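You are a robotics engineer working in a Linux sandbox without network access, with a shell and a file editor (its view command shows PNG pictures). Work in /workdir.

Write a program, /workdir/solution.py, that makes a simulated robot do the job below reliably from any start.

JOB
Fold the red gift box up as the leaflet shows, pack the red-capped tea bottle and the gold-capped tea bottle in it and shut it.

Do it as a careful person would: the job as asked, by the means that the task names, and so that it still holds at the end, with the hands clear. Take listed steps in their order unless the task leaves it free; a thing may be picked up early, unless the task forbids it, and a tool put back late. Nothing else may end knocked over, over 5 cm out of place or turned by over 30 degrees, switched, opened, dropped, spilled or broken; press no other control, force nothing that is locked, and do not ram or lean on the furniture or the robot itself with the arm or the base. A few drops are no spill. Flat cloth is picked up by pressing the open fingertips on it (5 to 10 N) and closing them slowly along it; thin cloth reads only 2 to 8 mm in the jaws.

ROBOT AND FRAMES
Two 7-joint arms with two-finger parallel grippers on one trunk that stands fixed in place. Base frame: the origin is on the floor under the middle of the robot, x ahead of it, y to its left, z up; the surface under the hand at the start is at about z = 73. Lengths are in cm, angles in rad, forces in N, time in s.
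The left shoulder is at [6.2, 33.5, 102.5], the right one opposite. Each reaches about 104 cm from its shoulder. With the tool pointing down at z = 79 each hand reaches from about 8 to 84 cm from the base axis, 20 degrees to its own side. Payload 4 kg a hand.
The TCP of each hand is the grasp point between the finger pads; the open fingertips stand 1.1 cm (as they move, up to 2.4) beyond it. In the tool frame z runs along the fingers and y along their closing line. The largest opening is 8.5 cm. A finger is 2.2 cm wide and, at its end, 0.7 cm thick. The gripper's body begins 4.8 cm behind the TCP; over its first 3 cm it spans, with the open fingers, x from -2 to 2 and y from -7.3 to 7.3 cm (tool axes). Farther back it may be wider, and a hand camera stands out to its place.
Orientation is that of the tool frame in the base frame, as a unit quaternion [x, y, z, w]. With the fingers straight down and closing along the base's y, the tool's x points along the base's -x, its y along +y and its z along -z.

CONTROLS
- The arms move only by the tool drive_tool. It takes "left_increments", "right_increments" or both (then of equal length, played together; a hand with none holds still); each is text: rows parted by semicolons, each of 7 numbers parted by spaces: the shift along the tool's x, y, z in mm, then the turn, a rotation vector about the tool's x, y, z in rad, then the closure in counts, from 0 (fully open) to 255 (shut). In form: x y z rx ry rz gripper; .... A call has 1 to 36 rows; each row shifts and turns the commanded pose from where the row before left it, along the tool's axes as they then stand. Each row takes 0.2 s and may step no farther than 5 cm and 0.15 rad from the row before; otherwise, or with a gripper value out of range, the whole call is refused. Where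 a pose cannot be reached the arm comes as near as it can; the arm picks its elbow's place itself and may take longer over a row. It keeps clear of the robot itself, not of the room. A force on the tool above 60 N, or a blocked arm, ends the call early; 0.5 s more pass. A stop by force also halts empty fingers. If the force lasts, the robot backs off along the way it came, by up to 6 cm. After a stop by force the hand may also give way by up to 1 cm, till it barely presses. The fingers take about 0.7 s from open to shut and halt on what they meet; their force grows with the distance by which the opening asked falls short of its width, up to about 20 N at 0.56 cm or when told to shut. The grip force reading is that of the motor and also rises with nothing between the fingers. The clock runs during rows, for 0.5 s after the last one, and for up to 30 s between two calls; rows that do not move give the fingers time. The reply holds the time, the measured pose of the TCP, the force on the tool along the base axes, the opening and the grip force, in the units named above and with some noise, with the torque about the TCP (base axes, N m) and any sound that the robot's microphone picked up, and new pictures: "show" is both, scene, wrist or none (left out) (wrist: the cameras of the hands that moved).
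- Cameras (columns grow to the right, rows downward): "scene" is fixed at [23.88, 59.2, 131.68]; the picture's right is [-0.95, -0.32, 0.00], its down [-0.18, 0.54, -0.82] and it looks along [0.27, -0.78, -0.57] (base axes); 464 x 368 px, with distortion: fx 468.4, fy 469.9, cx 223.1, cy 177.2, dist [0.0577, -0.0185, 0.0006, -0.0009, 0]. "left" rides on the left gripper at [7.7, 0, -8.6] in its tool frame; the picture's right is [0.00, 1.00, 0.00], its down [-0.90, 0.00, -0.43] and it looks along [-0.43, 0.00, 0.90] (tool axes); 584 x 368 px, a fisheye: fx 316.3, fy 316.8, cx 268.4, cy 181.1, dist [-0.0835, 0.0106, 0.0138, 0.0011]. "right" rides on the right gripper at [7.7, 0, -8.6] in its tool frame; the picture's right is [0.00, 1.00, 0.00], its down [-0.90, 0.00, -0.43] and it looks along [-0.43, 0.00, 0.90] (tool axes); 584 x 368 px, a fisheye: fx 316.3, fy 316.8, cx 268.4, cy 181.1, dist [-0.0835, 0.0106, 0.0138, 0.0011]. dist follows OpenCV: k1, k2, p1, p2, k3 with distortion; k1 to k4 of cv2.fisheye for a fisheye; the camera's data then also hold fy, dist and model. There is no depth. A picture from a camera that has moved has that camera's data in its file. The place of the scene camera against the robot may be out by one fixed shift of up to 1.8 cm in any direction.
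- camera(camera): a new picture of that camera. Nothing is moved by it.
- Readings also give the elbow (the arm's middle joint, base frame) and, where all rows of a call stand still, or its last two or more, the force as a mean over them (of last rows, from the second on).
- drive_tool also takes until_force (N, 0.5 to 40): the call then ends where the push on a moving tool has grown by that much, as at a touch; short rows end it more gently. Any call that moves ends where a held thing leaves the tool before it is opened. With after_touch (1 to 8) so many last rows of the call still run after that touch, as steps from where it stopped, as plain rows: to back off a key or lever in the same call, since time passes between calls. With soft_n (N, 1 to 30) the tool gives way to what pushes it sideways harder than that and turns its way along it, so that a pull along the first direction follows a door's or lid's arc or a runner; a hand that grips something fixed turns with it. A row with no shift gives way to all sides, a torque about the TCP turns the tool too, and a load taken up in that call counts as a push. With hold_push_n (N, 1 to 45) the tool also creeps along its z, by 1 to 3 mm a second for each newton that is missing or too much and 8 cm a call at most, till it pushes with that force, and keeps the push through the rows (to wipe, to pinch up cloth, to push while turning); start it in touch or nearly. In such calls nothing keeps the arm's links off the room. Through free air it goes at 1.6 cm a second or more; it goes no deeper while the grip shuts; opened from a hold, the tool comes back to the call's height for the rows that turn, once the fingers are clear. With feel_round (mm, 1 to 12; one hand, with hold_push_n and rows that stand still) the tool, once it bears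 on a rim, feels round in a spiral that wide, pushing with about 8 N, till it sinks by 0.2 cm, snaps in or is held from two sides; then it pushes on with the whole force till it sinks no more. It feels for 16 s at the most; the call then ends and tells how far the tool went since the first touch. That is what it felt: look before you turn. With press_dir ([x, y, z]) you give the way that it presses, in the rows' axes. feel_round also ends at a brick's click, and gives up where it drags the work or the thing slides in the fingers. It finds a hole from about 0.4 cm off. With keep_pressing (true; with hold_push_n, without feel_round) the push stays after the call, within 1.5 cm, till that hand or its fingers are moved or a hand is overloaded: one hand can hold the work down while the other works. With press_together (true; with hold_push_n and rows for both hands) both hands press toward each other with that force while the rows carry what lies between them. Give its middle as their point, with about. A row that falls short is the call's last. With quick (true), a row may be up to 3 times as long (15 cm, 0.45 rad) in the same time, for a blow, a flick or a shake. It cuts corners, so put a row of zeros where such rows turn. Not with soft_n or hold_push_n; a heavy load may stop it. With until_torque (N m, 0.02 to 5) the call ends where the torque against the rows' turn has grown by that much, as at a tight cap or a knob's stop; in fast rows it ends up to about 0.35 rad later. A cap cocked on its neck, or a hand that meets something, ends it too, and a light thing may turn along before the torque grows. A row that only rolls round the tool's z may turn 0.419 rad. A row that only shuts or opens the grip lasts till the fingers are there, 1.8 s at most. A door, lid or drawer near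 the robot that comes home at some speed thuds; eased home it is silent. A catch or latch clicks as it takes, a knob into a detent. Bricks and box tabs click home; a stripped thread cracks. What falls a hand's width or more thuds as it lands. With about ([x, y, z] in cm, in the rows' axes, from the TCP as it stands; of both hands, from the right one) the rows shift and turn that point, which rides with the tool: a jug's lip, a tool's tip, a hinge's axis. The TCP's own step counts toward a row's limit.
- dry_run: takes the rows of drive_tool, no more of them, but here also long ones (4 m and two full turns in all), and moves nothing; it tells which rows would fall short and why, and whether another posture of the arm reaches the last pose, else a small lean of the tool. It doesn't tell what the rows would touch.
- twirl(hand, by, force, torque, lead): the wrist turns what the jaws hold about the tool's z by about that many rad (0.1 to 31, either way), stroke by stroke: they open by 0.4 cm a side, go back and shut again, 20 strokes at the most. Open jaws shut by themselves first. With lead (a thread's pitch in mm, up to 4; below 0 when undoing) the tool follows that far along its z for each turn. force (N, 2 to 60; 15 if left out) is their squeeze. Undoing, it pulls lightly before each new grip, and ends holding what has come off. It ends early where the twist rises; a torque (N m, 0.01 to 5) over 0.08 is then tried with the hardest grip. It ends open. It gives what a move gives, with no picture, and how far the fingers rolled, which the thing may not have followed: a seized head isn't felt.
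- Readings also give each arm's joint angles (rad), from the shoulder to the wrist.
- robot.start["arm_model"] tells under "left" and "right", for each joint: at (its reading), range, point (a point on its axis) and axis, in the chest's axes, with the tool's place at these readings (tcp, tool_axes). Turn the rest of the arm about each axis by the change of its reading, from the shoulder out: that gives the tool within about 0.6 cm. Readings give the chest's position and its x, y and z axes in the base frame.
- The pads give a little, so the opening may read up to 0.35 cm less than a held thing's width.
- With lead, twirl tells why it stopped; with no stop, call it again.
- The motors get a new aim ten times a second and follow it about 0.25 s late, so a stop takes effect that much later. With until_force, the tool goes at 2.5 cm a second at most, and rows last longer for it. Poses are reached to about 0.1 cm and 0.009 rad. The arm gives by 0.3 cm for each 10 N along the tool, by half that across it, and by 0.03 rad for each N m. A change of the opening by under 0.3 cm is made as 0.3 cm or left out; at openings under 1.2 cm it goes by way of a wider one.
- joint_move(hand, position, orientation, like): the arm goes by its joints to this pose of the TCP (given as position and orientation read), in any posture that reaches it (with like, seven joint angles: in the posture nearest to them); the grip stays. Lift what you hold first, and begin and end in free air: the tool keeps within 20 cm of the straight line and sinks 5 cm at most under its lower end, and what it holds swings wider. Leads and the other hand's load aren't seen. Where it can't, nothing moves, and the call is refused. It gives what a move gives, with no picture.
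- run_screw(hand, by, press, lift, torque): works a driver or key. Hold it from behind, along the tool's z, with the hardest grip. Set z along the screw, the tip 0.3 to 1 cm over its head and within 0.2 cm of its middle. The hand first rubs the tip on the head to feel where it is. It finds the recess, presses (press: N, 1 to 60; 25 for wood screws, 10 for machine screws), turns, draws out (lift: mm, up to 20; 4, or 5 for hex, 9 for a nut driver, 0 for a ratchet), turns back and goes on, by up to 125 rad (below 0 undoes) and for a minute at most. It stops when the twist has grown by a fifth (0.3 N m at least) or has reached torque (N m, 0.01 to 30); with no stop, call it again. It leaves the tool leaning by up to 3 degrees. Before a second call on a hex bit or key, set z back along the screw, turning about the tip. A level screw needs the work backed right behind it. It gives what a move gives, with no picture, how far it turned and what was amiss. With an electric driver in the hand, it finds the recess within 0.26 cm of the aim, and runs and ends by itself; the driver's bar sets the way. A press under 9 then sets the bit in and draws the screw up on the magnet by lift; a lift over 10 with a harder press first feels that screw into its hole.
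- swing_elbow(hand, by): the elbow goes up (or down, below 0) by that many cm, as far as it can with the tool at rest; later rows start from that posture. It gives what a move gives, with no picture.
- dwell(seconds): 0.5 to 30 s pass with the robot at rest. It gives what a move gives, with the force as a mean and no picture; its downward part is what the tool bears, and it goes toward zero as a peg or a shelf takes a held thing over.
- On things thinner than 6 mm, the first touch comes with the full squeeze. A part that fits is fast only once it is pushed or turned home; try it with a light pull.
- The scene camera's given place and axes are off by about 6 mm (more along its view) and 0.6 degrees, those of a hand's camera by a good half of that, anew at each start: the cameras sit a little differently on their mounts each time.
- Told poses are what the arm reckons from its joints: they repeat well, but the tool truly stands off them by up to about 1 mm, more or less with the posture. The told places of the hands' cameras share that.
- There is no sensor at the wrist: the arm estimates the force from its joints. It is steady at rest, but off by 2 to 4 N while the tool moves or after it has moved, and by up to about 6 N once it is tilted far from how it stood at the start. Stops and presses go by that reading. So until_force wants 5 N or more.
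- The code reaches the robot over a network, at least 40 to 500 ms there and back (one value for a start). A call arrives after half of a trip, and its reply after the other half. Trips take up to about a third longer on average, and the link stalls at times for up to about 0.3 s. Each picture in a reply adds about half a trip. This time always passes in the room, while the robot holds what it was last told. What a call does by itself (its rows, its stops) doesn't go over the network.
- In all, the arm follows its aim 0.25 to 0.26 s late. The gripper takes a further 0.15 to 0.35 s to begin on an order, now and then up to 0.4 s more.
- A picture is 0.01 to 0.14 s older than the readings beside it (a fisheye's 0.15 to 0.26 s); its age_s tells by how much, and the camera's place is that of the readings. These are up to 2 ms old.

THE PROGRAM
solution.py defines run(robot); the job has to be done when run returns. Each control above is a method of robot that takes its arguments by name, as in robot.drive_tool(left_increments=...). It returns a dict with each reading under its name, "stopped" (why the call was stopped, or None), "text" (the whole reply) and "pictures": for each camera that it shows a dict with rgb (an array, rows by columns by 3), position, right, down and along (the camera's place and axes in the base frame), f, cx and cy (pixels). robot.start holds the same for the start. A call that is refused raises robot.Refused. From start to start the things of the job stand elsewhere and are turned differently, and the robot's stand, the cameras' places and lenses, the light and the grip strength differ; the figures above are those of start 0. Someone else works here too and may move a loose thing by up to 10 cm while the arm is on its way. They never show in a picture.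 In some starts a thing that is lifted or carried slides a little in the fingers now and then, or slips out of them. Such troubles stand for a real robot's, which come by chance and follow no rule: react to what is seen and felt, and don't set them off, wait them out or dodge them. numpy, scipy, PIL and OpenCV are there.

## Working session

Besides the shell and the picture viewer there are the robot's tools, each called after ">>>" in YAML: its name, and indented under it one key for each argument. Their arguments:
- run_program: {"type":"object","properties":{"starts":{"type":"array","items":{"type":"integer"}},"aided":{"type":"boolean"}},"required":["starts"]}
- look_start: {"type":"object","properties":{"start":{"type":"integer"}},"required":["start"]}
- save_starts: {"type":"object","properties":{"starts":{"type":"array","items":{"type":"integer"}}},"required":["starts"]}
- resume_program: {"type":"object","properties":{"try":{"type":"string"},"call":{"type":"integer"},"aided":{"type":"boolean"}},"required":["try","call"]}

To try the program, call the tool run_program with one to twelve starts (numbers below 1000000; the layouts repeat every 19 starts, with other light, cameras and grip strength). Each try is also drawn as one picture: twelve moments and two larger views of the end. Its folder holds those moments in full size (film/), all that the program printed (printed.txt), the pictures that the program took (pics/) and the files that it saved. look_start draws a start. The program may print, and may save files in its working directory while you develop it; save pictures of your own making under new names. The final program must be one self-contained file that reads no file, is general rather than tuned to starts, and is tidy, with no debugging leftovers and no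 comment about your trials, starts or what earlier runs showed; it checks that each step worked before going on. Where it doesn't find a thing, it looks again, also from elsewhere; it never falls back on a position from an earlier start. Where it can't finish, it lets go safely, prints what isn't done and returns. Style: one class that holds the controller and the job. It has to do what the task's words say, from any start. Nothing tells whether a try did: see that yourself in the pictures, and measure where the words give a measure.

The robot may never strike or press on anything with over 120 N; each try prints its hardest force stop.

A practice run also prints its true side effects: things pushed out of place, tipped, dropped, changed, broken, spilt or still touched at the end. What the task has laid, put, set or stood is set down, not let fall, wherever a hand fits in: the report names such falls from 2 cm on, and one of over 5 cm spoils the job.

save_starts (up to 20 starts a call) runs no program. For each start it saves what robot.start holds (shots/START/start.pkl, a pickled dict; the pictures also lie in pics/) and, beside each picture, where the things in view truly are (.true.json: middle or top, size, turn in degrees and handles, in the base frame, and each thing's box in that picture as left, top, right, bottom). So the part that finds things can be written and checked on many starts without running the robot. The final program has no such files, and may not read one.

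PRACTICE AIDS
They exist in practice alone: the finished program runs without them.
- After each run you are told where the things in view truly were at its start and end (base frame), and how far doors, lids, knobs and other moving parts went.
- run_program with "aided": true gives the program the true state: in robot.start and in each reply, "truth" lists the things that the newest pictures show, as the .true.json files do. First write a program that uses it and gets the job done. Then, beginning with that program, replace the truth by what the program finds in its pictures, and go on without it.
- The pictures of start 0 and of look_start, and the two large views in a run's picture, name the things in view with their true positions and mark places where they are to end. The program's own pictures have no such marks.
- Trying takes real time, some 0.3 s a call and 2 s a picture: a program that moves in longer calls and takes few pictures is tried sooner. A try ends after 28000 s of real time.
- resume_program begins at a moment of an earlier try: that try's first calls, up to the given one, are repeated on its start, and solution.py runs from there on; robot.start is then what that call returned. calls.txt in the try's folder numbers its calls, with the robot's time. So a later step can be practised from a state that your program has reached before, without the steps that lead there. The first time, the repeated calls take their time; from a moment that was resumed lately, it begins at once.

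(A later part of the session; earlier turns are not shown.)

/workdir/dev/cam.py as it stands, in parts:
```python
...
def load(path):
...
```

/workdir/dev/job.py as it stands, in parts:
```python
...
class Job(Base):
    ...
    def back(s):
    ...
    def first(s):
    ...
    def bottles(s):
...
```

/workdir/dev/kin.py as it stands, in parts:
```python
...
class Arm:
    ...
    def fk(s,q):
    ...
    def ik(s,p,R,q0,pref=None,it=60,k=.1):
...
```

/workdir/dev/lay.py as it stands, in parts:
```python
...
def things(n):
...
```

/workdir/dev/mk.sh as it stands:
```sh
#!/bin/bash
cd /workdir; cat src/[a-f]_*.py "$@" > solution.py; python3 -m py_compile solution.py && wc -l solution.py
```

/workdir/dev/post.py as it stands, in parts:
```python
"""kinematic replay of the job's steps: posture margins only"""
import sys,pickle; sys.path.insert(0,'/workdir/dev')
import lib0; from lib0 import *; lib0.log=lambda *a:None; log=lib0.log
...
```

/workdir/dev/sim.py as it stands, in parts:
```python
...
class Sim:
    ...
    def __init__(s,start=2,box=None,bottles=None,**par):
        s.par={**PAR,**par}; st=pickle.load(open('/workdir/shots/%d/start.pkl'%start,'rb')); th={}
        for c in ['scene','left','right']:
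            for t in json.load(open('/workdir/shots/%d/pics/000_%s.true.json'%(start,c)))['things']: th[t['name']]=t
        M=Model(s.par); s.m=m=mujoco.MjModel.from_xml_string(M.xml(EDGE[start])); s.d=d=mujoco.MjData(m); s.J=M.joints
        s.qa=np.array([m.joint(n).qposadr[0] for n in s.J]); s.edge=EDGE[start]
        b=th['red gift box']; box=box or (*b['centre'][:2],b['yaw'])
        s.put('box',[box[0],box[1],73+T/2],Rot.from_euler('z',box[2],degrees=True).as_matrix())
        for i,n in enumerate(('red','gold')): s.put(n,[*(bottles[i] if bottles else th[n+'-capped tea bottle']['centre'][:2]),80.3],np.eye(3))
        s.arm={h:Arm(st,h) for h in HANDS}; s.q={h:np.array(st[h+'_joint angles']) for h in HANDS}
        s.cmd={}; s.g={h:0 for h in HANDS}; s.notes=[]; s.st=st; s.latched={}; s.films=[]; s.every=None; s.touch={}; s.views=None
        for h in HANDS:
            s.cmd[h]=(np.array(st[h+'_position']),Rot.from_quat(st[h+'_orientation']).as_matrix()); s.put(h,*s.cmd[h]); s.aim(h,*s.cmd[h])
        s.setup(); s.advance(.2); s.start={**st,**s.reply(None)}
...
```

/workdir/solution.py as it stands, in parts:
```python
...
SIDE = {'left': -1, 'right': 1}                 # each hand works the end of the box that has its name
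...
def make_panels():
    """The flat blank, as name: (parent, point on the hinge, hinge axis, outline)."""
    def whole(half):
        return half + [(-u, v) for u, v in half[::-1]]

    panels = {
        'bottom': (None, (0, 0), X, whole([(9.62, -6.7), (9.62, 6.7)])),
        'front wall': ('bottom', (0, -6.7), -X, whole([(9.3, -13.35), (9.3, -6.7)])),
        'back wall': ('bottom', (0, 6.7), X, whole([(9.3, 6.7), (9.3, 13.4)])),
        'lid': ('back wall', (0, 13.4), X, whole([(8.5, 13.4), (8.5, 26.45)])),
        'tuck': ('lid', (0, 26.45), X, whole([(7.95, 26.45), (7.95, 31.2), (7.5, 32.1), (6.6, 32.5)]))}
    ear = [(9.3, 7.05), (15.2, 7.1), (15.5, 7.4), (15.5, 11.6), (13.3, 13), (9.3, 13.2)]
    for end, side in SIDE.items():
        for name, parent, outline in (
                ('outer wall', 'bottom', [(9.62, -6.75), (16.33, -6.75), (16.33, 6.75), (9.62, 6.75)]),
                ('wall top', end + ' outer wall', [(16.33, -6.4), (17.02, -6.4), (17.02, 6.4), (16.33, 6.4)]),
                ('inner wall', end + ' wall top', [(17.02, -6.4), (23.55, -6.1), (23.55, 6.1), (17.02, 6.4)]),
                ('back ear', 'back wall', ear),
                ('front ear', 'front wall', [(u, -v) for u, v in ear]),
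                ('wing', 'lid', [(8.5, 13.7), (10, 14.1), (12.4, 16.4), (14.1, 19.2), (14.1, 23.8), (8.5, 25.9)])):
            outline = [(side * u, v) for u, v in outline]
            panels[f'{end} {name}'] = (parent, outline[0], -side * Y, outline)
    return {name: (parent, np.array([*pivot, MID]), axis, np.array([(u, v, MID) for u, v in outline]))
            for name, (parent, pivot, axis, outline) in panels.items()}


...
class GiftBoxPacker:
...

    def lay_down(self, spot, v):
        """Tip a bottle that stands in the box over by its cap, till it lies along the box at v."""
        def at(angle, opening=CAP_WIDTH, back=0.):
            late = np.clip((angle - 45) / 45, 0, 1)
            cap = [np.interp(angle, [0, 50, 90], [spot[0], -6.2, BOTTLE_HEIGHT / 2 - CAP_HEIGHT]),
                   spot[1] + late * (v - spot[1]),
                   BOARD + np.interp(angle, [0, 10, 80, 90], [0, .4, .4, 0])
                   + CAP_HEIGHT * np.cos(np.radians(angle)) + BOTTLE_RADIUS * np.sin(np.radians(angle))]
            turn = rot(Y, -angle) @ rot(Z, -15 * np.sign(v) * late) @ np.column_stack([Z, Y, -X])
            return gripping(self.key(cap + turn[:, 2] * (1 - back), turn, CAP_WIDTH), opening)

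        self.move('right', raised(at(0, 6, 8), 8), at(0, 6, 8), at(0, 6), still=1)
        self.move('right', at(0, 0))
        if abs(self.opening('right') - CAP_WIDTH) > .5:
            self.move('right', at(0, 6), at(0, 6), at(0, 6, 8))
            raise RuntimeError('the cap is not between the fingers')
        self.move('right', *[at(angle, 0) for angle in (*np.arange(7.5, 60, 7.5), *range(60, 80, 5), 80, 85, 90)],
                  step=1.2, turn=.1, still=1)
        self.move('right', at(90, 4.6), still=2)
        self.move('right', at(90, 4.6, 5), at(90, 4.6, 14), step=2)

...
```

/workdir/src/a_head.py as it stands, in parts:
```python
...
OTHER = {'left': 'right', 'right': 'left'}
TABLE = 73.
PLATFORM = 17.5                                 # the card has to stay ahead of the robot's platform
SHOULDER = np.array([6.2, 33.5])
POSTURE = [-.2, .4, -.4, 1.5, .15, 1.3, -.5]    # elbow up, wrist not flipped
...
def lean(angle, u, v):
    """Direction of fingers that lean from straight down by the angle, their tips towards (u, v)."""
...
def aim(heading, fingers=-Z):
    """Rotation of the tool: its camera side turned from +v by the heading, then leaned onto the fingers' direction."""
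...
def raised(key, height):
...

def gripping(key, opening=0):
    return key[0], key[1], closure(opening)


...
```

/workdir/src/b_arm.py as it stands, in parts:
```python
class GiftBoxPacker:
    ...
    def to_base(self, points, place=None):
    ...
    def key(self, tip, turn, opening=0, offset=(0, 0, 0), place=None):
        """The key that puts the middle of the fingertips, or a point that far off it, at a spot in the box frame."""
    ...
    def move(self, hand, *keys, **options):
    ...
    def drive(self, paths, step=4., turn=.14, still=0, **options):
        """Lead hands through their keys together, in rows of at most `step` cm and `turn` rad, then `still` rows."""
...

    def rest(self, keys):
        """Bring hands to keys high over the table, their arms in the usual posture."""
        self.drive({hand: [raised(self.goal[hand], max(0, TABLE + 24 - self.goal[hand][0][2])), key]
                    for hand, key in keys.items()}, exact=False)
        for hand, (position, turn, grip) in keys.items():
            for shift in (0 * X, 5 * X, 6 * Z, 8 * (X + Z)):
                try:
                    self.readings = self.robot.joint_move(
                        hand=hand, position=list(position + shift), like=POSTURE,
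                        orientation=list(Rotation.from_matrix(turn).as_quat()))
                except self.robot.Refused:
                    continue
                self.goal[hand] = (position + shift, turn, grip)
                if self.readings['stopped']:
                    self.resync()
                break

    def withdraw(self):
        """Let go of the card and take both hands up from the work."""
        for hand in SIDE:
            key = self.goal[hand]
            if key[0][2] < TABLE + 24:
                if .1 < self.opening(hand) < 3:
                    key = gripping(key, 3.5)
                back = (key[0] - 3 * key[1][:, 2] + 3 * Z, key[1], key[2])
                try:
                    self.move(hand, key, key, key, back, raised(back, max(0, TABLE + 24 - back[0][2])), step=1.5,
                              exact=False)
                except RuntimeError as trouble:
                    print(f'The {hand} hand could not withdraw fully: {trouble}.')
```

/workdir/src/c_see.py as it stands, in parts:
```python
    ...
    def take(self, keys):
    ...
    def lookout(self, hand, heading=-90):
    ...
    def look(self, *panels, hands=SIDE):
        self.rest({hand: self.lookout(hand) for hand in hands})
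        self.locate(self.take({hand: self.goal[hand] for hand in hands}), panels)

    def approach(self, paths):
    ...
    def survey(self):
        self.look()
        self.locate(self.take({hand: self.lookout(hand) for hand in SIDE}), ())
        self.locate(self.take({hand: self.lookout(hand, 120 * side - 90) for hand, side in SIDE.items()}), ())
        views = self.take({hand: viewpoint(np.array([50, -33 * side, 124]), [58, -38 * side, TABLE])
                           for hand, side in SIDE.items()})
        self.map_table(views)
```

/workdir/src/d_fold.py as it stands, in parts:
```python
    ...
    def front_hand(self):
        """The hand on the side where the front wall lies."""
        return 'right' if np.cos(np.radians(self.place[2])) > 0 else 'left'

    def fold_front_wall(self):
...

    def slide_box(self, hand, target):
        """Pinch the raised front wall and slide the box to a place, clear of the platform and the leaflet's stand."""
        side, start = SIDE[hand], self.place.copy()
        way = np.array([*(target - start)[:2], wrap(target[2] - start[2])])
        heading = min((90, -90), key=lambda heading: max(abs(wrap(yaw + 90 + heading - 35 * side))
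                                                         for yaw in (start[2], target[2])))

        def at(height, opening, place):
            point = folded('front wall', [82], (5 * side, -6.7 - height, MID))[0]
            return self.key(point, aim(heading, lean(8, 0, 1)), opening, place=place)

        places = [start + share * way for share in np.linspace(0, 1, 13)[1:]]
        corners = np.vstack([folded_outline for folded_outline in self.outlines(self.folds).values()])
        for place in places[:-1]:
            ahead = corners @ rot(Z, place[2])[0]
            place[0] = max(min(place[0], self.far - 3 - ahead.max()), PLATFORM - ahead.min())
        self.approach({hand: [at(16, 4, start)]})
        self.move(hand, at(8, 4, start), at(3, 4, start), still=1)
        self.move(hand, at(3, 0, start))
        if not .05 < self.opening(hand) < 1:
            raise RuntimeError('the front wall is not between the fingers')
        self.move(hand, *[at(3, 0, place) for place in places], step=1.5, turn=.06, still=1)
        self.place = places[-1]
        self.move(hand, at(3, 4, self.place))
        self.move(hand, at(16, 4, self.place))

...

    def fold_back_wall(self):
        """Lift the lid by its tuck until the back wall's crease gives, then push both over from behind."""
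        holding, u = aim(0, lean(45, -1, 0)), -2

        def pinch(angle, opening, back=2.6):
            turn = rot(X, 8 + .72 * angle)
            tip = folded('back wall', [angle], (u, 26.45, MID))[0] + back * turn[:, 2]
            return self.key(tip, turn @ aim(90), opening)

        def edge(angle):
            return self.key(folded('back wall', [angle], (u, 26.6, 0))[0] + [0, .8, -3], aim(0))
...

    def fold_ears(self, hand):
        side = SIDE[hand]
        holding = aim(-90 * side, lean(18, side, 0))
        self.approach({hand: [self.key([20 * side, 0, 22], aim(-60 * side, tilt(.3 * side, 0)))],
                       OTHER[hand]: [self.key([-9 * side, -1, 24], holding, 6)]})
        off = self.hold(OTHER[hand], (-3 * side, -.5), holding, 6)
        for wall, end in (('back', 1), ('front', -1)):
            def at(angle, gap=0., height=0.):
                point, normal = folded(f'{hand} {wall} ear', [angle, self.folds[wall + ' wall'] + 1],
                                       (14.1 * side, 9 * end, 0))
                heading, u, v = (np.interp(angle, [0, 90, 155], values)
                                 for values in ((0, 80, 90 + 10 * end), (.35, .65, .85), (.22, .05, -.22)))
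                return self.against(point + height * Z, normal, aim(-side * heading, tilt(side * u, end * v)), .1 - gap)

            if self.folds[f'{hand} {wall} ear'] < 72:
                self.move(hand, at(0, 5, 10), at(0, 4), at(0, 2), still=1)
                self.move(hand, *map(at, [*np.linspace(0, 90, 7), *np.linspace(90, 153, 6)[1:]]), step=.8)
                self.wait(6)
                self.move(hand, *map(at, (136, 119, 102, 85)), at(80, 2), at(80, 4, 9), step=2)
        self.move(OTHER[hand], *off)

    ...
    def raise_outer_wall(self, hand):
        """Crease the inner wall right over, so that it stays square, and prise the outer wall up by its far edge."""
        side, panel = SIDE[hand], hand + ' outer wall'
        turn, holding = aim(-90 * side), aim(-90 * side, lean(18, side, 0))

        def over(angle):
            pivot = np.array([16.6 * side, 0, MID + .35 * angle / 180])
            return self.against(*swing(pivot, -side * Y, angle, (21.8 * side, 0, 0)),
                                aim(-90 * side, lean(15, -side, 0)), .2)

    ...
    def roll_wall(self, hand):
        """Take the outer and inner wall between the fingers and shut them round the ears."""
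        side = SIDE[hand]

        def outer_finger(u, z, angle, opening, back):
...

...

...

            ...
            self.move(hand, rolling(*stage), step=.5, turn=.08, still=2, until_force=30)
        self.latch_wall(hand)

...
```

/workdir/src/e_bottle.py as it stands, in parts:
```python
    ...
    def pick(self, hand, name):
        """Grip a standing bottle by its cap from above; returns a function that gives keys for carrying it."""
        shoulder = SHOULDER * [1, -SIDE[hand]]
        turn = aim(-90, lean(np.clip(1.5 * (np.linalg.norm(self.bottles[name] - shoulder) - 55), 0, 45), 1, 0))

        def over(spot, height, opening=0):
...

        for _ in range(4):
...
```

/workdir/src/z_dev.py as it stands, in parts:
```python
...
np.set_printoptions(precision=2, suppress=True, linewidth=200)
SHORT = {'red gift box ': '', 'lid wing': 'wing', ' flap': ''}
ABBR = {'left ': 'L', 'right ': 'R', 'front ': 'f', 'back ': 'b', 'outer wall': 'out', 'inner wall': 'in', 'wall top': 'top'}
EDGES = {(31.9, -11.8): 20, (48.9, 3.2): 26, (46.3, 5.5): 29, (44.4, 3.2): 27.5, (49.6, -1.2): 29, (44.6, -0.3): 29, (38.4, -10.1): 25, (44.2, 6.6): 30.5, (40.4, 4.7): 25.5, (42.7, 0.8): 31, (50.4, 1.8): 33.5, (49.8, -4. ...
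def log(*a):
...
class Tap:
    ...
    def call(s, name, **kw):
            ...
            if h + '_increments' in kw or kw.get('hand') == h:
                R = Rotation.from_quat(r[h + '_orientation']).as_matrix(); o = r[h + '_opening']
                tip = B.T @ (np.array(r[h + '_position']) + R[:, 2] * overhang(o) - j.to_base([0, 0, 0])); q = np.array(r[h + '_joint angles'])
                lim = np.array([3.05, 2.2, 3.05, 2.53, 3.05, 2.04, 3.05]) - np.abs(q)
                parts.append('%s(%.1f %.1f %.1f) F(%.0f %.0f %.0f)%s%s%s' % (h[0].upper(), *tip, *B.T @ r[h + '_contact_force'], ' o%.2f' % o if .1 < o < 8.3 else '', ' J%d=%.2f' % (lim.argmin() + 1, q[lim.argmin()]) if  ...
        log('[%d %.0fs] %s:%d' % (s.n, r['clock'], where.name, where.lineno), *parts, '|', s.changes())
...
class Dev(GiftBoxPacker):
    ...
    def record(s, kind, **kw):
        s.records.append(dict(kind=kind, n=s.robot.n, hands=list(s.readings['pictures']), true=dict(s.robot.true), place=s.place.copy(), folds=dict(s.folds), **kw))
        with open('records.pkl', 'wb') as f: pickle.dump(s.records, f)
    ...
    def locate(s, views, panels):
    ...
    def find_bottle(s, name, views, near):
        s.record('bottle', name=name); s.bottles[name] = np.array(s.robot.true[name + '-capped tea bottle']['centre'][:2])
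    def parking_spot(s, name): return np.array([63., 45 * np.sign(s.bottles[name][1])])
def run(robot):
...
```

```bash
cd /workdir; sed -i "s/self.folds\[wall + ' wall'\] + 1\]/self.folds[wall + ' wall'] + 2]/" src/d_fold.py; dev/mk.sh src/z_dev.py; mkdir -p /tmp/smoke; cat > dev/smoke.py <<'E'
"""syntax and reach smoke test against a kinematic stand-in that claims every step works"""
import sys,os,pickle,traceback,json; sys.path.insert(0,'/workdir/dev'); os.chdir('/tmp/smoke')
if os.path.exists('log.txt'): os.remove('log.txt')
exec(open('/workdir/solution.py').read())
from kin import Arm
from lay import things
class Kin:
    class Refused(Exception): pass
    def __init__(s,n):
        st=pickle.load(open('/workdir/shots/%d/start.pkl'%n,'rb')); s.th=things(n); s.job=None
        s.arm={h:Arm(st,h) for h in SIDE}; s.q={h:np.array(st[h+'_joint angles']) for h in SIDE}; s.g={h:0 for h in SIDE}
        s.cmd={h:(np.array(st[h+'_position']),Rotation.from_quat(st[h+'_orientation']).as_matrix()) for h in SIDE}; s.t=0; s.start=s.reply()
    def reply(s,text=''):
        names=[f.name for f in traceback.extract_stack()]; T=s.th
        def put(k,v): T['red gift box '+k]={'name':'red gift box '+k,'now':v}
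        for fn,d in dict(fold_front_wall={'front wall':75},crease_tuck={'tuck':100},fold_back_wall={'back wall':68},fold_lid_back={'lid':-58},shut_lid={'lid':90}).items():
            if fn in names: [put(k,v) for k,v in d.items()]
        f=sys._getframe()
        while f:
            d=dict(crease_wing={' wing':93},fold_ears={' back ear':88,' front ear':88},raise_inner_wall={' inner wall':59},raise_outer_wall={' inner wall':92,' outer wall':42},latch_wall={' inner wall':90,' outer wall':90,' wall top':90}).get(f.f_code.co_name,{})
            if f.f_code.co_name!='at' or 1:
                for k,v in d.items():
                    if f.f_code.co_name=='fold_ears' and 'off' not in f.f_locals: continue
                    put(f.f_locals['hand']+k,v)
            if f.f_code.co_name=='slide_box' and 'places' in f.f_locals and f.f_locals['self'].place is f.f_locals['places'][-1]:
                p=f.f_locals['target']; T['red gift box']={**T['red gift box'],'centre':[p[0],p[1],73],'yaw':p[2]}
            if f.f_code.co_name=='carry' and 'over' in f.f_locals:
                n=f.f_locals['name']+'-capped tea bottle'; T[n]={**T[n],'centre':[*f.f_locals['spots'][-1][:2],80]}
            f=f.f_back
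        r={'stopped':None,'clock':s.t,'text':text+('\nheard: click, click' if 'latch_wall' in names else ''),'pictures':{},'truth':list(T.values())}
        for h in SIDE:
            o=8.52*(1-s.g[h]/255)
            if s.g[h]==255 and ({'pick','lay_down'}&set(names)): o=4
            if s.g[h]==255 and ({'slide_box','fold_back_wall'}&set(names)): o=.25
            r[h+'_position']=list(s.cmd[h][0]); r[h+'_orientation']=list(Rotation.from_matrix(s.cmd[h][1]).as_quat()); r[h+'_opening']=o; r[h+'_contact_force']=[0,0,0]; r[h+'_joint angles']=s.q[h]; r[h+'_elbow']=s.arm[h].fk(s.q[h])[2][3]
        return r
    def dwell(s,seconds): s.t+=seconds; return s.reply()
    def joint_move(s,hand,position,orientation,like):
        p,R=np.array(position),Rotation.from_quat(orientation).as_matrix(); A=s.arm[hand]
        q,e=A.ik(p,R,like,pref=np.array(like),it=150); s.q[hand],e=A.ik(p,R,q); s.cmd[hand]=(p,R); s.t+=2; return s.reply()
    def drive_tool(s,left_increments=None,right_increments=None,**kw):
        text=''
        for h,t in zip(SIDE,(left_increments,right_increments)):
            worst=0
            for r in (t.split(';') if t else []):
                r=np.array(r.split(),float); p,R=s.cmd[h]; s.cmd[h]=(p+R@r[:3]/10,R@Rotation.from_rotvec(r[3:6]).as_matrix()); s.g[h]=r[6]
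                assert np.linalg.norm(r[:3])<=50 and np.linalg.norm(r[3:6])<=.15,r
                s.q[h],e=s.arm[h].ik(*s.cmd[h],s.q[h],it=15); worst=max(worst,e)
            if worst>.3: text+='\nshort %s %.1f %s'%(h,worst,s.q[h])
        s.t+=.5+.2*len((left_increments or right_increments).split(';')); return s.reply(text)
for n in map(int,sys.argv[1:]): log('=== layout',n); run(Kin(n))
E
time python3 dev/smoke.py 5 0 14; grep -v heard /tmp/smoke/log.txt | grep -B1 -E '!|FAILED|END|===' | cut -c1-200 | head -70
```

```text
862 solution.py
=== layout 5
--
[352 848s] take:284 L(-17.4 -4.5 31.6) F(0 0 0) R(17.6 2.7 32.4) F(0 0 0) | 
END 
=== layout 0
[1 6s] rest:241 L(-17.4 -4.5 31.6) F(0 0 0) R(17.6 2.7 32.4) F(0 0 0) J7=-3.05 | @31.9,-11.8,-88 gol@58.3,-36.6,80.3 red@47.5,17.4,80.3
   ! short right 71.6 [ 0.51  0.99  1.73  0.98 -1.38  2.04 -3.05]
--
[29 55s] prise:325 R(5.0 -15.7 1.0) F(0 0 0) J4=2.53 | 
   ! short right 11.9 [-1.84 -0.54 -2.55  2.53 -1.58  0.29  0.83]
[30 58s] prise:326 R(5.0 -13.4 -0.1) F(0 0 0) J4=2.53 | 
   ! short right 12.0 [-1.76 -0.69 -2.31  2.53 -1.58  0.49  0.94]
[31 59s] prise:327 R(5.0 -13.4 0.4) F(0 0 0) J4=2.53 | 
   ! short right 8.1 [-1.72 -0.69 -2.25  2.53 -1.51  0.52  0.88]
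[32 60s] prise:328 R(5.0 -15.4 0.4) F(0 0 0) J4=2.53 | 
   ! short right 10.9 [-1.62 -0.69 -2.21  2.53 -1.55  0.53  0.86]
[33 62s] prise:329 R(5.0 -13.1 -0.1) F(0 0 0) J4=2.53 | 
   ! short right 11.0 [-1.64 -0.8  -2.1   2.53 -1.52  0.67  0.92]
[34 68s] prise:330 R(5.0 -10.4 5.5) F(0 0 0) J4=2.51 | 
   ! short right 7.0 [-1.51 -0.68 -1.81  2.51 -1.07  0.77  0.58]
--
[37 80s] crease:345 R(5.0 -12.3 14.0) F(0 0 0) J4=2.40 | 
   ! short right 1.0 [-1.04 -0.53 -1.35  2.4  -0.64  0.97  0.16]
--
[45 95s] slide_box:378 R(5.0 -7.1 3.1) F(0 0 0) o4.01 J4=2.53 | 
   ! short right 4.5 [ 0.62  0.47 -0.28  2.53  1.55  0.23 -0.79]
[46 96s] slide_box:379 R(5.0 -7.1 3.1) F(0 0 0) o0.25 J4=2.53 | 
   ! short right 4.4 [ 0.61  0.46 -0.29  2.53  1.52  0.23 -0.76]
[47 101s] slide_box:382 R(-13.1 -9.6 3.1) F(0 0 0) o0.25 | 
   ! short right 3.2 [ 0.83  0.67 -0.58  2.13  0.94  0.61 -0.56]
--
[108 247s] hold:313 R(14.0 -0.0 2.3) F(0 0 0) o0.25 J4=2.53 | 
   ! short right 3.0 [ 0.02  0.9  -0.06  2.53 -1.94  0.81  2.02]
[109 249s] hold:314 R(14.0 -0.0 -0.8) F(0 0 0) o0.25 J4=2.53 | 
   ! short right 2.2 [ 0.02  1.02 -0.05  2.53 -2.02  0.85  2.15]
--
[119 284s] fold_back_wall:434 L(-22.0 18.0 24.0) F(0 0 0) o0.25 R(22.0 -1.0 18.0) F(0 0 0) o0.25 J4=2.48 | 
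   ! short right 3.5 [-0.39  0.25 -0.12  2.48 -0.95  0.95  1.06]
--
[352 853s] take:284 L(-17.4 -4.5 31.6) F(0 0 0) R(17.6 2.7 32.4) F(0 0 0) | 
END 
=== layout 14
--
[51 111s] rest:241 L(-17.4 -4.5 31.6) F(0 0 0) J3=3.05 R(17.6 2.7 32.4) F(0 0 0) | 
   ! short left 0.5 [ 2.32  0.41  3.05  2.32 -0.74  1.34  0.9 ]
--
[353 855s] take:284 L(-17.4 -4.5 31.6) F(0 0 0) R(17.6 2.7 32.4) F(0 0 0) | 
END 
real	0m15.753s
user	0m15.231s
sys	0m0.225s
```

```bash
cd /workdir; python3 - <<'E'
import re
def sub(f,a,b):
    s=open(f).read(); assert s.count(a)==1,(f,a,s.count(a)); open(f,'w').write(s.replace(a,b))
sub('src/b_arm.py','''                    for hand, key in keys.items()}, exact=False)
        for hand,''','''                    for hand, key in keys.items()}, exact=False)
        self.straighten(keys)

    def straighten(self, keys):
        for hand,''')
sub('src/c_see.py','''        self.look()
        self.locate(self.take({hand: self.lookout(hand) for hand in SIDE}), ())
''','''        keys = {hand: self.lookout(hand) for hand in SIDE}
        self.rest({hand: (key[0], self.goal[hand][1], key[2]) for hand, key in keys.items()}, keys)
        self.locate(self.take(keys), ())
        self.locate(self.take({hand: self.lookout(hand) for hand in SIDE}), ())
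''')
sub('src/c_see.py','''        self.rest({hand: (key[0], self.goal[hand][1], key[2]) for hand, key in keys.items()}, keys)
''','''        self.rise({hand: (key[0], self.goal[hand][1], key[2]) for hand, key in keys.items()})
        self.straighten(keys)
''')
sub('src/c_see.py','''        self.rest({hand: self.lookout(hand) for hand in hands})
        self.locate(self.take({hand: self.goal[hand] for hand in hands}), panels)
''','''        keys = {hand: self.lookout(hand) for hand in hands}
        self.rise(keys)
        self.straighten(keys)
        self.locate(self.take(keys), panels)
''')
sub('src/b_arm.py','''    def rest(self, keys):
        """Bring hands to keys high over the table, their arms in the usual posture."""
''','''    def rise(self, keys):
        """Bring hands to keys high over the table, straight up at first."""
''')
sub('src/b_arm.py','''        self.straighten(keys)

    def straighten(self, keys):
''','''
    def straighten(self, keys):
        """Take up keys in free air with the arms in their usual posture."""
''')
sub('src/d_fold.py','''        """The hand on the side where the front wall lies."""
        return 'right' if np.cos(np.radians(self.place[2])) > 0 else 'left'
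''','''        """The hand on the side where the front wall lies, unless that is too near to its shoulder."""
        hand = 'right' if np.cos(np.radians(self.place[2])) > 0 else 'left'
        edge = self.to_base([5 * SIDE[hand], -15, 0])[:2]
        return hand if np.linalg.norm(edge - SHOULDER[hand]) > 28 else OTHER[hand]
''')
sub('src/a_head.py',"SHOULDER = np.array([6.2, 33.5])","SHOULDER = {'left': (6.2, 33.5), 'right': (6.2, -33.5)}")
sub('src/e_bottle.py','''        shoulder = SHOULDER * [1, -SIDE[hand]]
        turn = aim(-90, lean(np.clip(1.5 * (np.linalg.norm(self.bottles[name] - shoulder) - 55), 0, 45), 1, 0))
''','''        distance = np.linalg.norm(self.bottles[name] - SHOULDER[hand])
        turn = aim(-90, lean(np.clip(1.5 * (distance - 55), 0, 45), 1, 0))
''')
sub('src/d_fold.py',"holding, u = aim(0, lean(45, -1, 0)), -2","holding, u = aim(0, lean(46, -1, -.25)), -2")
E
dev/mk.sh src/z_dev.py; python3 dev/smoke.py 0 1 2 3 4 6 7 8 9 10 11 12 13 14 15 16 17 18; grep -v heard /tmp/smoke/log.txt | grep -B1 -E '!|FAILED|===' | grep -v -E '^--|^END' | cut -c1-170 | head -70; cat > dev/sub.py <<'E'
def sub(f,a,b):
    f='/workdir/src/'+f; s=open(f).read(); assert s.count(a)==1,(f,a[:60],s.count(a)); open(f,'w').write(s.replace(a,b))
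E
```

```text
872 solution.py
=== layout 0
[1 2s] rise:241 L(-18.6 -5.5 31.0) F(0 0 0) R(18.8 2.3 32.0) F(0 0 0) J7=-3.05 | @31.9,-11.8,-88 gol@58.3,-36.6,80.3 red@47.5,17.4,80.3
   ! short right 0.3 [ 0.93  0.49  1.05  1.33 -0.42  1.55 -3.05]
=== layout 1
=== layout 2
[1 3s] rise:241 L(-18.6 -5.5 31.0) F(0 0 0) J7=-3.05 R(18.8 2.2 32.0) F(0 0 0) | @46.3,5.5,-88 gol@43.6,-25.8,80.3 red@64.8,30.3,80.3
   ! short left 4.5 [ 1.29  0.36  1.28  1.6  -0.35  1.44 -3.05]
=== layout 3
[1 3s] rise:241 L(-18.6 -5.5 31.0) F(0 0 0) J7=-3.05 R(18.8 2.2 32.0) F(0 0 0) J7=-3.05 | @44.4,3.2,-121 gol@65.6,-23.6,80.3 red@58.1,43.1,80.3
   ! short right 1.6 [ 0.92  0.49  1.03  1.33 -0.41  1.55 -3.05]
=== layout 4
=== layout 6
=== layout 7
=== layout 8
=== layout 9
[1 3s] rise:241 L(-18.6 -5.5 31.0) F(0 0 0) R(18.8 2.2 32.0) F(0 0 0) J7=-3.05 | @42.7,0.8,-85 gol@70.6,-25.3,80.3 red@49.4,37.6,80.3
   ! short right 1.3 [ 0.93  0.49  1.04  1.33 -0.42  1.55 -3.05]
=== layout 10
=== layout 11
[1 3s] rise:241 L(-18.6 -5.5 31.0) F(0 0 0) R(18.8 2.2 32.0) F(0 0 0) J7=-3.05 | @49.8,-4.0,-116 gol@73.8,-32.0,80.3 red@54.5,37.9,80.3
   ! short right 1.1 [ 0.92  0.49  1.04  1.33 -0.42  1.55 -3.05]
=== layout 12
=== layout 13
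[1 3s] rise:241 L(-18.6 -5.5 31.0) F(0 0 0) R(18.8 2.2 32.0) F(0 0 0) J7=-3.05 | @51.6,-1.8,-124 gol@68.3,-30.6,80.3 red@73.8,23.2,80.3
   ! short right 2.9 [ 0.93  0.49  1.04  1.33 -0.42  1.55 -3.05]
=== layout 14
[51 107s] rise:241 L(-17.4 -4.5 31.6) F(0 0 0) J3=3.05 R(17.6 2.7 32.4) F(0 0 0) | 
   ! short left 0.5 [ 2.32  0.41  3.05  2.32 -0.74  1.34  0.9 ]
=== layout 15
=== layout 16
=== layout 17
=== layout 18
```

```bash
cd /workdir; python3 - <<'E'
import sys; sys.path.insert(0,'dev')
from sub import sub
sub('c_see.py',"self.rise({hand: (key[0], self.goal[hand][1], key[2]) for hand, key in keys.items()})","self.rise({hand: gripping(lifted(key, 33)) for hand, key in self.goal.items()})")
sub('b_arm.py',"""        self.drive({hand: [raised(self.goal[hand], max(0, TABLE + 24 - self.goal[hand][0][2])), key]
                    for hand, key in keys.items()}, exact=False)
""","""        self.drive({hand: [lifted(self.goal[hand], 24), key] for hand, key in keys.items()}, exact=False)
""")
sub('b_arm.py',"""                    self.move(hand, key, key, key, back, raised(back, max(0, TABLE + 24 - back[0][2])), step=1.5,
                              exact=False)
""","""                    self.move(hand, key, key, key, back, lifted(back, 24), step=1.5, exact=False)
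""")
sub('a_head.py','''def gripping(''','''def lifted(key, height):
    """The key, raised if need be to a height over the table."""
    return raised(key, max(0., TABLE + height - key[0][2]))


def gripping(''')
E
dev/mk.sh src/z_dev.py
```

```text
875 solution.py
```

>>> run_program:
  starts: [0,14]
  aided: true

```text
start 0: the program ran to its end; ended at 158 s after 65 calls; force stops 0; side effects: none; picture: runs/049_start0/film.png
truly, at the start (base frame, cm): red gift box middle [31.9, -11.8, 73.1], turned -88.0 degrees; red-capped tea bottle middle [47.5, 17.4, 80.3], turned -165.0 degrees; red gift box inside top [32.3, -11.8, 73.3], turned -88.0 degrees; gold-capped tea bottle middle [58.3, -36.6, 80.3], turned 162.0 degrees; gold bottle cap middle [58.3, -36.6, 87.2], turned 162.0 degrees; red bottle cap middle [47.5, 17.4, 87.2], turned -165.0 degrees; red gift box left back ear middle [41.4, 0.9, 73.1], turned to 0.0 degrees (shut 90.0, open 0.0); red gift box right lid wing middle [52.4, -22.1, 73.1], turned to 0.0 degrees (shut 90.0, open 0.0); red gift box right back ear middle [42.3, -23.8, 73.1], turned to 0.0 degrees (shut 90.0, open 0.0); red gift box left lid wing middle [51.6, -0.1, 73.1], turned to 0.0 degrees (shut 90.0, open 0.0); red gift box right inner wall middle [32.7, -32.1, 73.1], turned to 0.0 degrees (shut 90.0, open 0.0); red gift box left inner wall middle [31.1, 8.5, 73.1], turned to 0.0 degrees (shut 90.0, open 0.0); red gift box left wall top middle [31.3, 4.9, 73.1], turned to 0.0 degrees (shut 90.0, open 0.0); red gift box left outer wall middle [31.4, 1.2, 73.1], turned to 0.0 degrees (shut 90.0, open 0.0); red gift box right wall top middle [32.5, -28.5, 73.1], turned to 0.0 degrees (shut 90.0,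 open 0.0); red gift box right outer wall middle [32.4, -24.8, 73.1], turned to 0.0 degrees (shut 90.0, open 0.0)
truly, at the end (base frame, cm): red gift box middle [32.3, -11.7, 73.2], turned -88.0 degrees; red-capped tea bottle middle [63.0, 45.0, 80.3], turned -165.0 degrees; red gift box inside top [32.7, -11.7, 73.3], turned -88.0 degrees; gold-capped tea bottle middle [63.1, -45.0, 80.3], turned 161.0 degrees; red gift box left inner wall middle [31.6, 8.6, 73.2], turned to -0.0 degrees (shut 90.0, open 0.0); red gift box left wall top middle [31.7, 4.9, 73.2], turned to -0.0 degrees (shut 90.0, open 0.0); red gift box left outer wall middle [31.8, 1.2, 73.2], turned to 0.0 degrees (shut 90.0, open 0.0); red gift box left front ear middle [21.9, 0.2, 73.2], turned to 0.0 degrees (shut 90.0, open 0.0); red gift box right inner wall middle [33.1, -32.0, 73.2], turned to -0.0 degrees (shut 90.0, open 0.0); red gift box right wall top middle [32.9, -28.4, 73.2], turned to -0.0 degrees (shut 90.0, open 0.0); red gift box right outer wall middle [32.8, -24.7, 73.2], turned to 0.0 degrees (shut 90.0, open 0.0); red gift box right back ear middle [42.7, -23.7, 73.2], turned to 0.0 degrees (shut 90.0, open 0.0); red gift box right front ear middle [22.9, -24.4, 73.2], turned to 0.0 degrees (shut 90.0, open 0.0); red gift box left back ear middle [41.8, 0.9, 73.2], turned to 0.0 degrees (shut 90.0, open 0.0); gold bottle cap middle [63.1, -45.0, 87.2], turned 161.0 degrees; red gift box front wall middle [22.3, -12.1, 73.2], turned to 0.0 degrees (shut 90.0, open 0.0)
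truly, parts that move: red gift box left back ear turns from 90 (shut) to 0 (open) degrees: 0 at the start, 0 to 0 on the way, 0 at the end; red gift box right lid wing turns from 90 (shut) to 0 (open) degrees: 0 at the start, 0 to 0 on the way, 0 at the end; red gift box right back ear turns from 90 (shut) to 0 (open) degrees: 0 at the start, 0 to 0 on the way, 0 at the end; red gift box left lid wing turns from 90 (shut) to 0 (open) degrees: 0 at the start, 0 to 0 on the way, 0 at the end; red gift box right inner wall turns from 90 (shut) to 0 (open) degrees: 0 at the start, 0 to 0 on the way, -0 at the end; red gift box left inner wall turns from 90 (shut) to 0 (open) degrees: 0 at the start, 0 to 0 on the way, -0 at the end; red gift box left wall top turns from 90 (shut) to 0 (open) degrees: 0 at the start, 0 to 0 on the way, -0 at the end; red gift box left outer wall turns from 90 (shut) to 0 (open) degrees: 0 at the start, 0 to 0 on the way, 0 at the end
While trying to fold the front wall up: a pose was out of reach.
While trying to fold the front wall up: a pose was out of reach.
While trying to fold the front wall up: a pose was out of reach.
While trying to fold the front wall up: a pose was out of reach.
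FAILED could not fold the front wall up

start 14: the program ran to its end; ended at 1367 s after 528 calls; force stops 0; side effects: none; picture: runs/049_start14/film.png
truly, at the start (base frame, cm): red gift box middle [49.0, 5.0, 73.1], turned 148.0 degrees; red-capped tea bottle middle [53.8, 32.3, 80.3], turned -15.0 degrees; red gift box inside top [48.8, 4.6, 73.3], turned 148.0 degrees; gold-capped tea bottle middle [36.7, -30.5, 80.3], turned -108.0 degrees; red bottle cap middle [53.8, 32.3, 87.2], turned -15.0 degrees; red gift box right front ear middle [44.0, 20.0, 73.1], turned to -0.0 degrees (shut 90.0, open 0.0); red gift box front wall middle [54.4, 13.4, 73.1], turned to 0.0 degrees (shut 90.0, open 0.0); gold bottle cap middle [36.7, -30.5, 87.2], turned -108.0 degrees; red gift box right outer wall middle [38.1, 12.0, 73.1], turned to 0.0 degrees (shut 90.0, open 0.0); red gift box right wall top middle [35.0, 13.9, 73.1], turned to 0.0 degrees (shut 90.0, open 0.0); red gift box right inner wall middle [31.9, 15.9, 73.1], turned to 0.0 degrees (shut 90.0, open 0.0); red gift box left front ear middle [64.8, 6.8, 73.1], turned to -0.0 degrees (shut 90.0, open 0.0); red gift box lid middle [38.3, -11.9, 73.1], turned to 0.0 degrees (shut 90.0, open 0.0); red gift box left lid wing middle [47.6, -17.9, 73.1], turned to 0.0 degrees (shut 90.0, open 0.0); red gift box back wall middle [43.6, -3.5, 73.1], turned to -0.0 degrees (shut 90.0, open 0.0); red gift box left back ear middle [54.1, -10.0, 73.1], turned to 0.0 degrees (shut 90.0, open 0.0)
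truly, at the end (base frame, cm): red-capped tea bottle middle [49.2, -0.7, 76.1], turned 3.0 degrees; red gift box left wall top middle [51.3, 8.8, 79.9], turned to 89.3 degrees (shut 90.0, open 0.0); red gift box left lid wing middle [50.8, 7.9, 80.0], turned to 92.3 degrees (shut 90.0, open 0.0); red gift box right wall top middle [52.1, -9.8, 79.9], turned to 78.9 degrees (shut 90.0, open 0.0); red gift box right lid wing middle [51.5, -8.9, 80.0], turned to 91.1 degrees (shut 90.0, open 0.0); red gift box tuck flap middle [45.7, -0.7, 81.7], turned to 103.4 degrees (shut 90.0, open 0.0); red gift box lid middle [52.2, -0.4, 82.3], turned to 67.0 degrees (shut 90.0, open 0.0); red gift box left outer wall middle [51.3, 9.2, 76.5], turned to 89.6 degrees (shut 90.0, open 0.0); red gift box right outer wall middle [52.1, -10.1, 76.5], turned to 89.7 degrees (shut 90.0, open 0.0); red gift box front wall middle [45.0, -0.7, 76.5], turned to 89.5 degrees (shut 90.0, open 0.0); red gift box back wall middle [58.3, -0.2, 76.5], turned to 91.1 degrees (shut 90.0, open 0.0); gift box leaflet middle [84.1, 0.0, 86.3], turned -90.0 degrees
truly, parts that move: red gift box right front ear turns from 90 (shut) to 0 (open) degrees: -0 at the start, -3 to 147.2 on the way, 89.6 at the end; red gift box front wall turns from 90 (shut) to 0 (open) degrees: 0 at the start, 0 to 136.1 on the way, 89.5 at the end; red gift box right outer wall turns from 90 (shut) to 0 (open) degrees: 0 at the start, 0 to 90.5 on the way, 89.7 at the end; red gift box right wall top turns from 90 (shut) to 0 (open) degrees: 0 at the start, 0 to 80.5 on the way, 78.9 at the end; red gift box right inner wall turns from 90 (shut) to 0 (open) degrees: 0 at the start, 0 to 154.6 on the way, 100.4 at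 the end; red gift box left front ear turns from 90 (shut) to 0 (open) degrees: -0 at the start, -3 to 150.9 on the way, 89.6 at the end; red gift box lid turns from 90 (shut) to 0 (open) degrees: 0 at the start, -92.6 to 91.5 on the way, 67 at the end; red gift box left lid wing turns from 90 (shut) to 0 (open) degrees: 0 at the start, 0 to 159.7 on the way, 92.3 at the end
FAILED could not shut the lid
```

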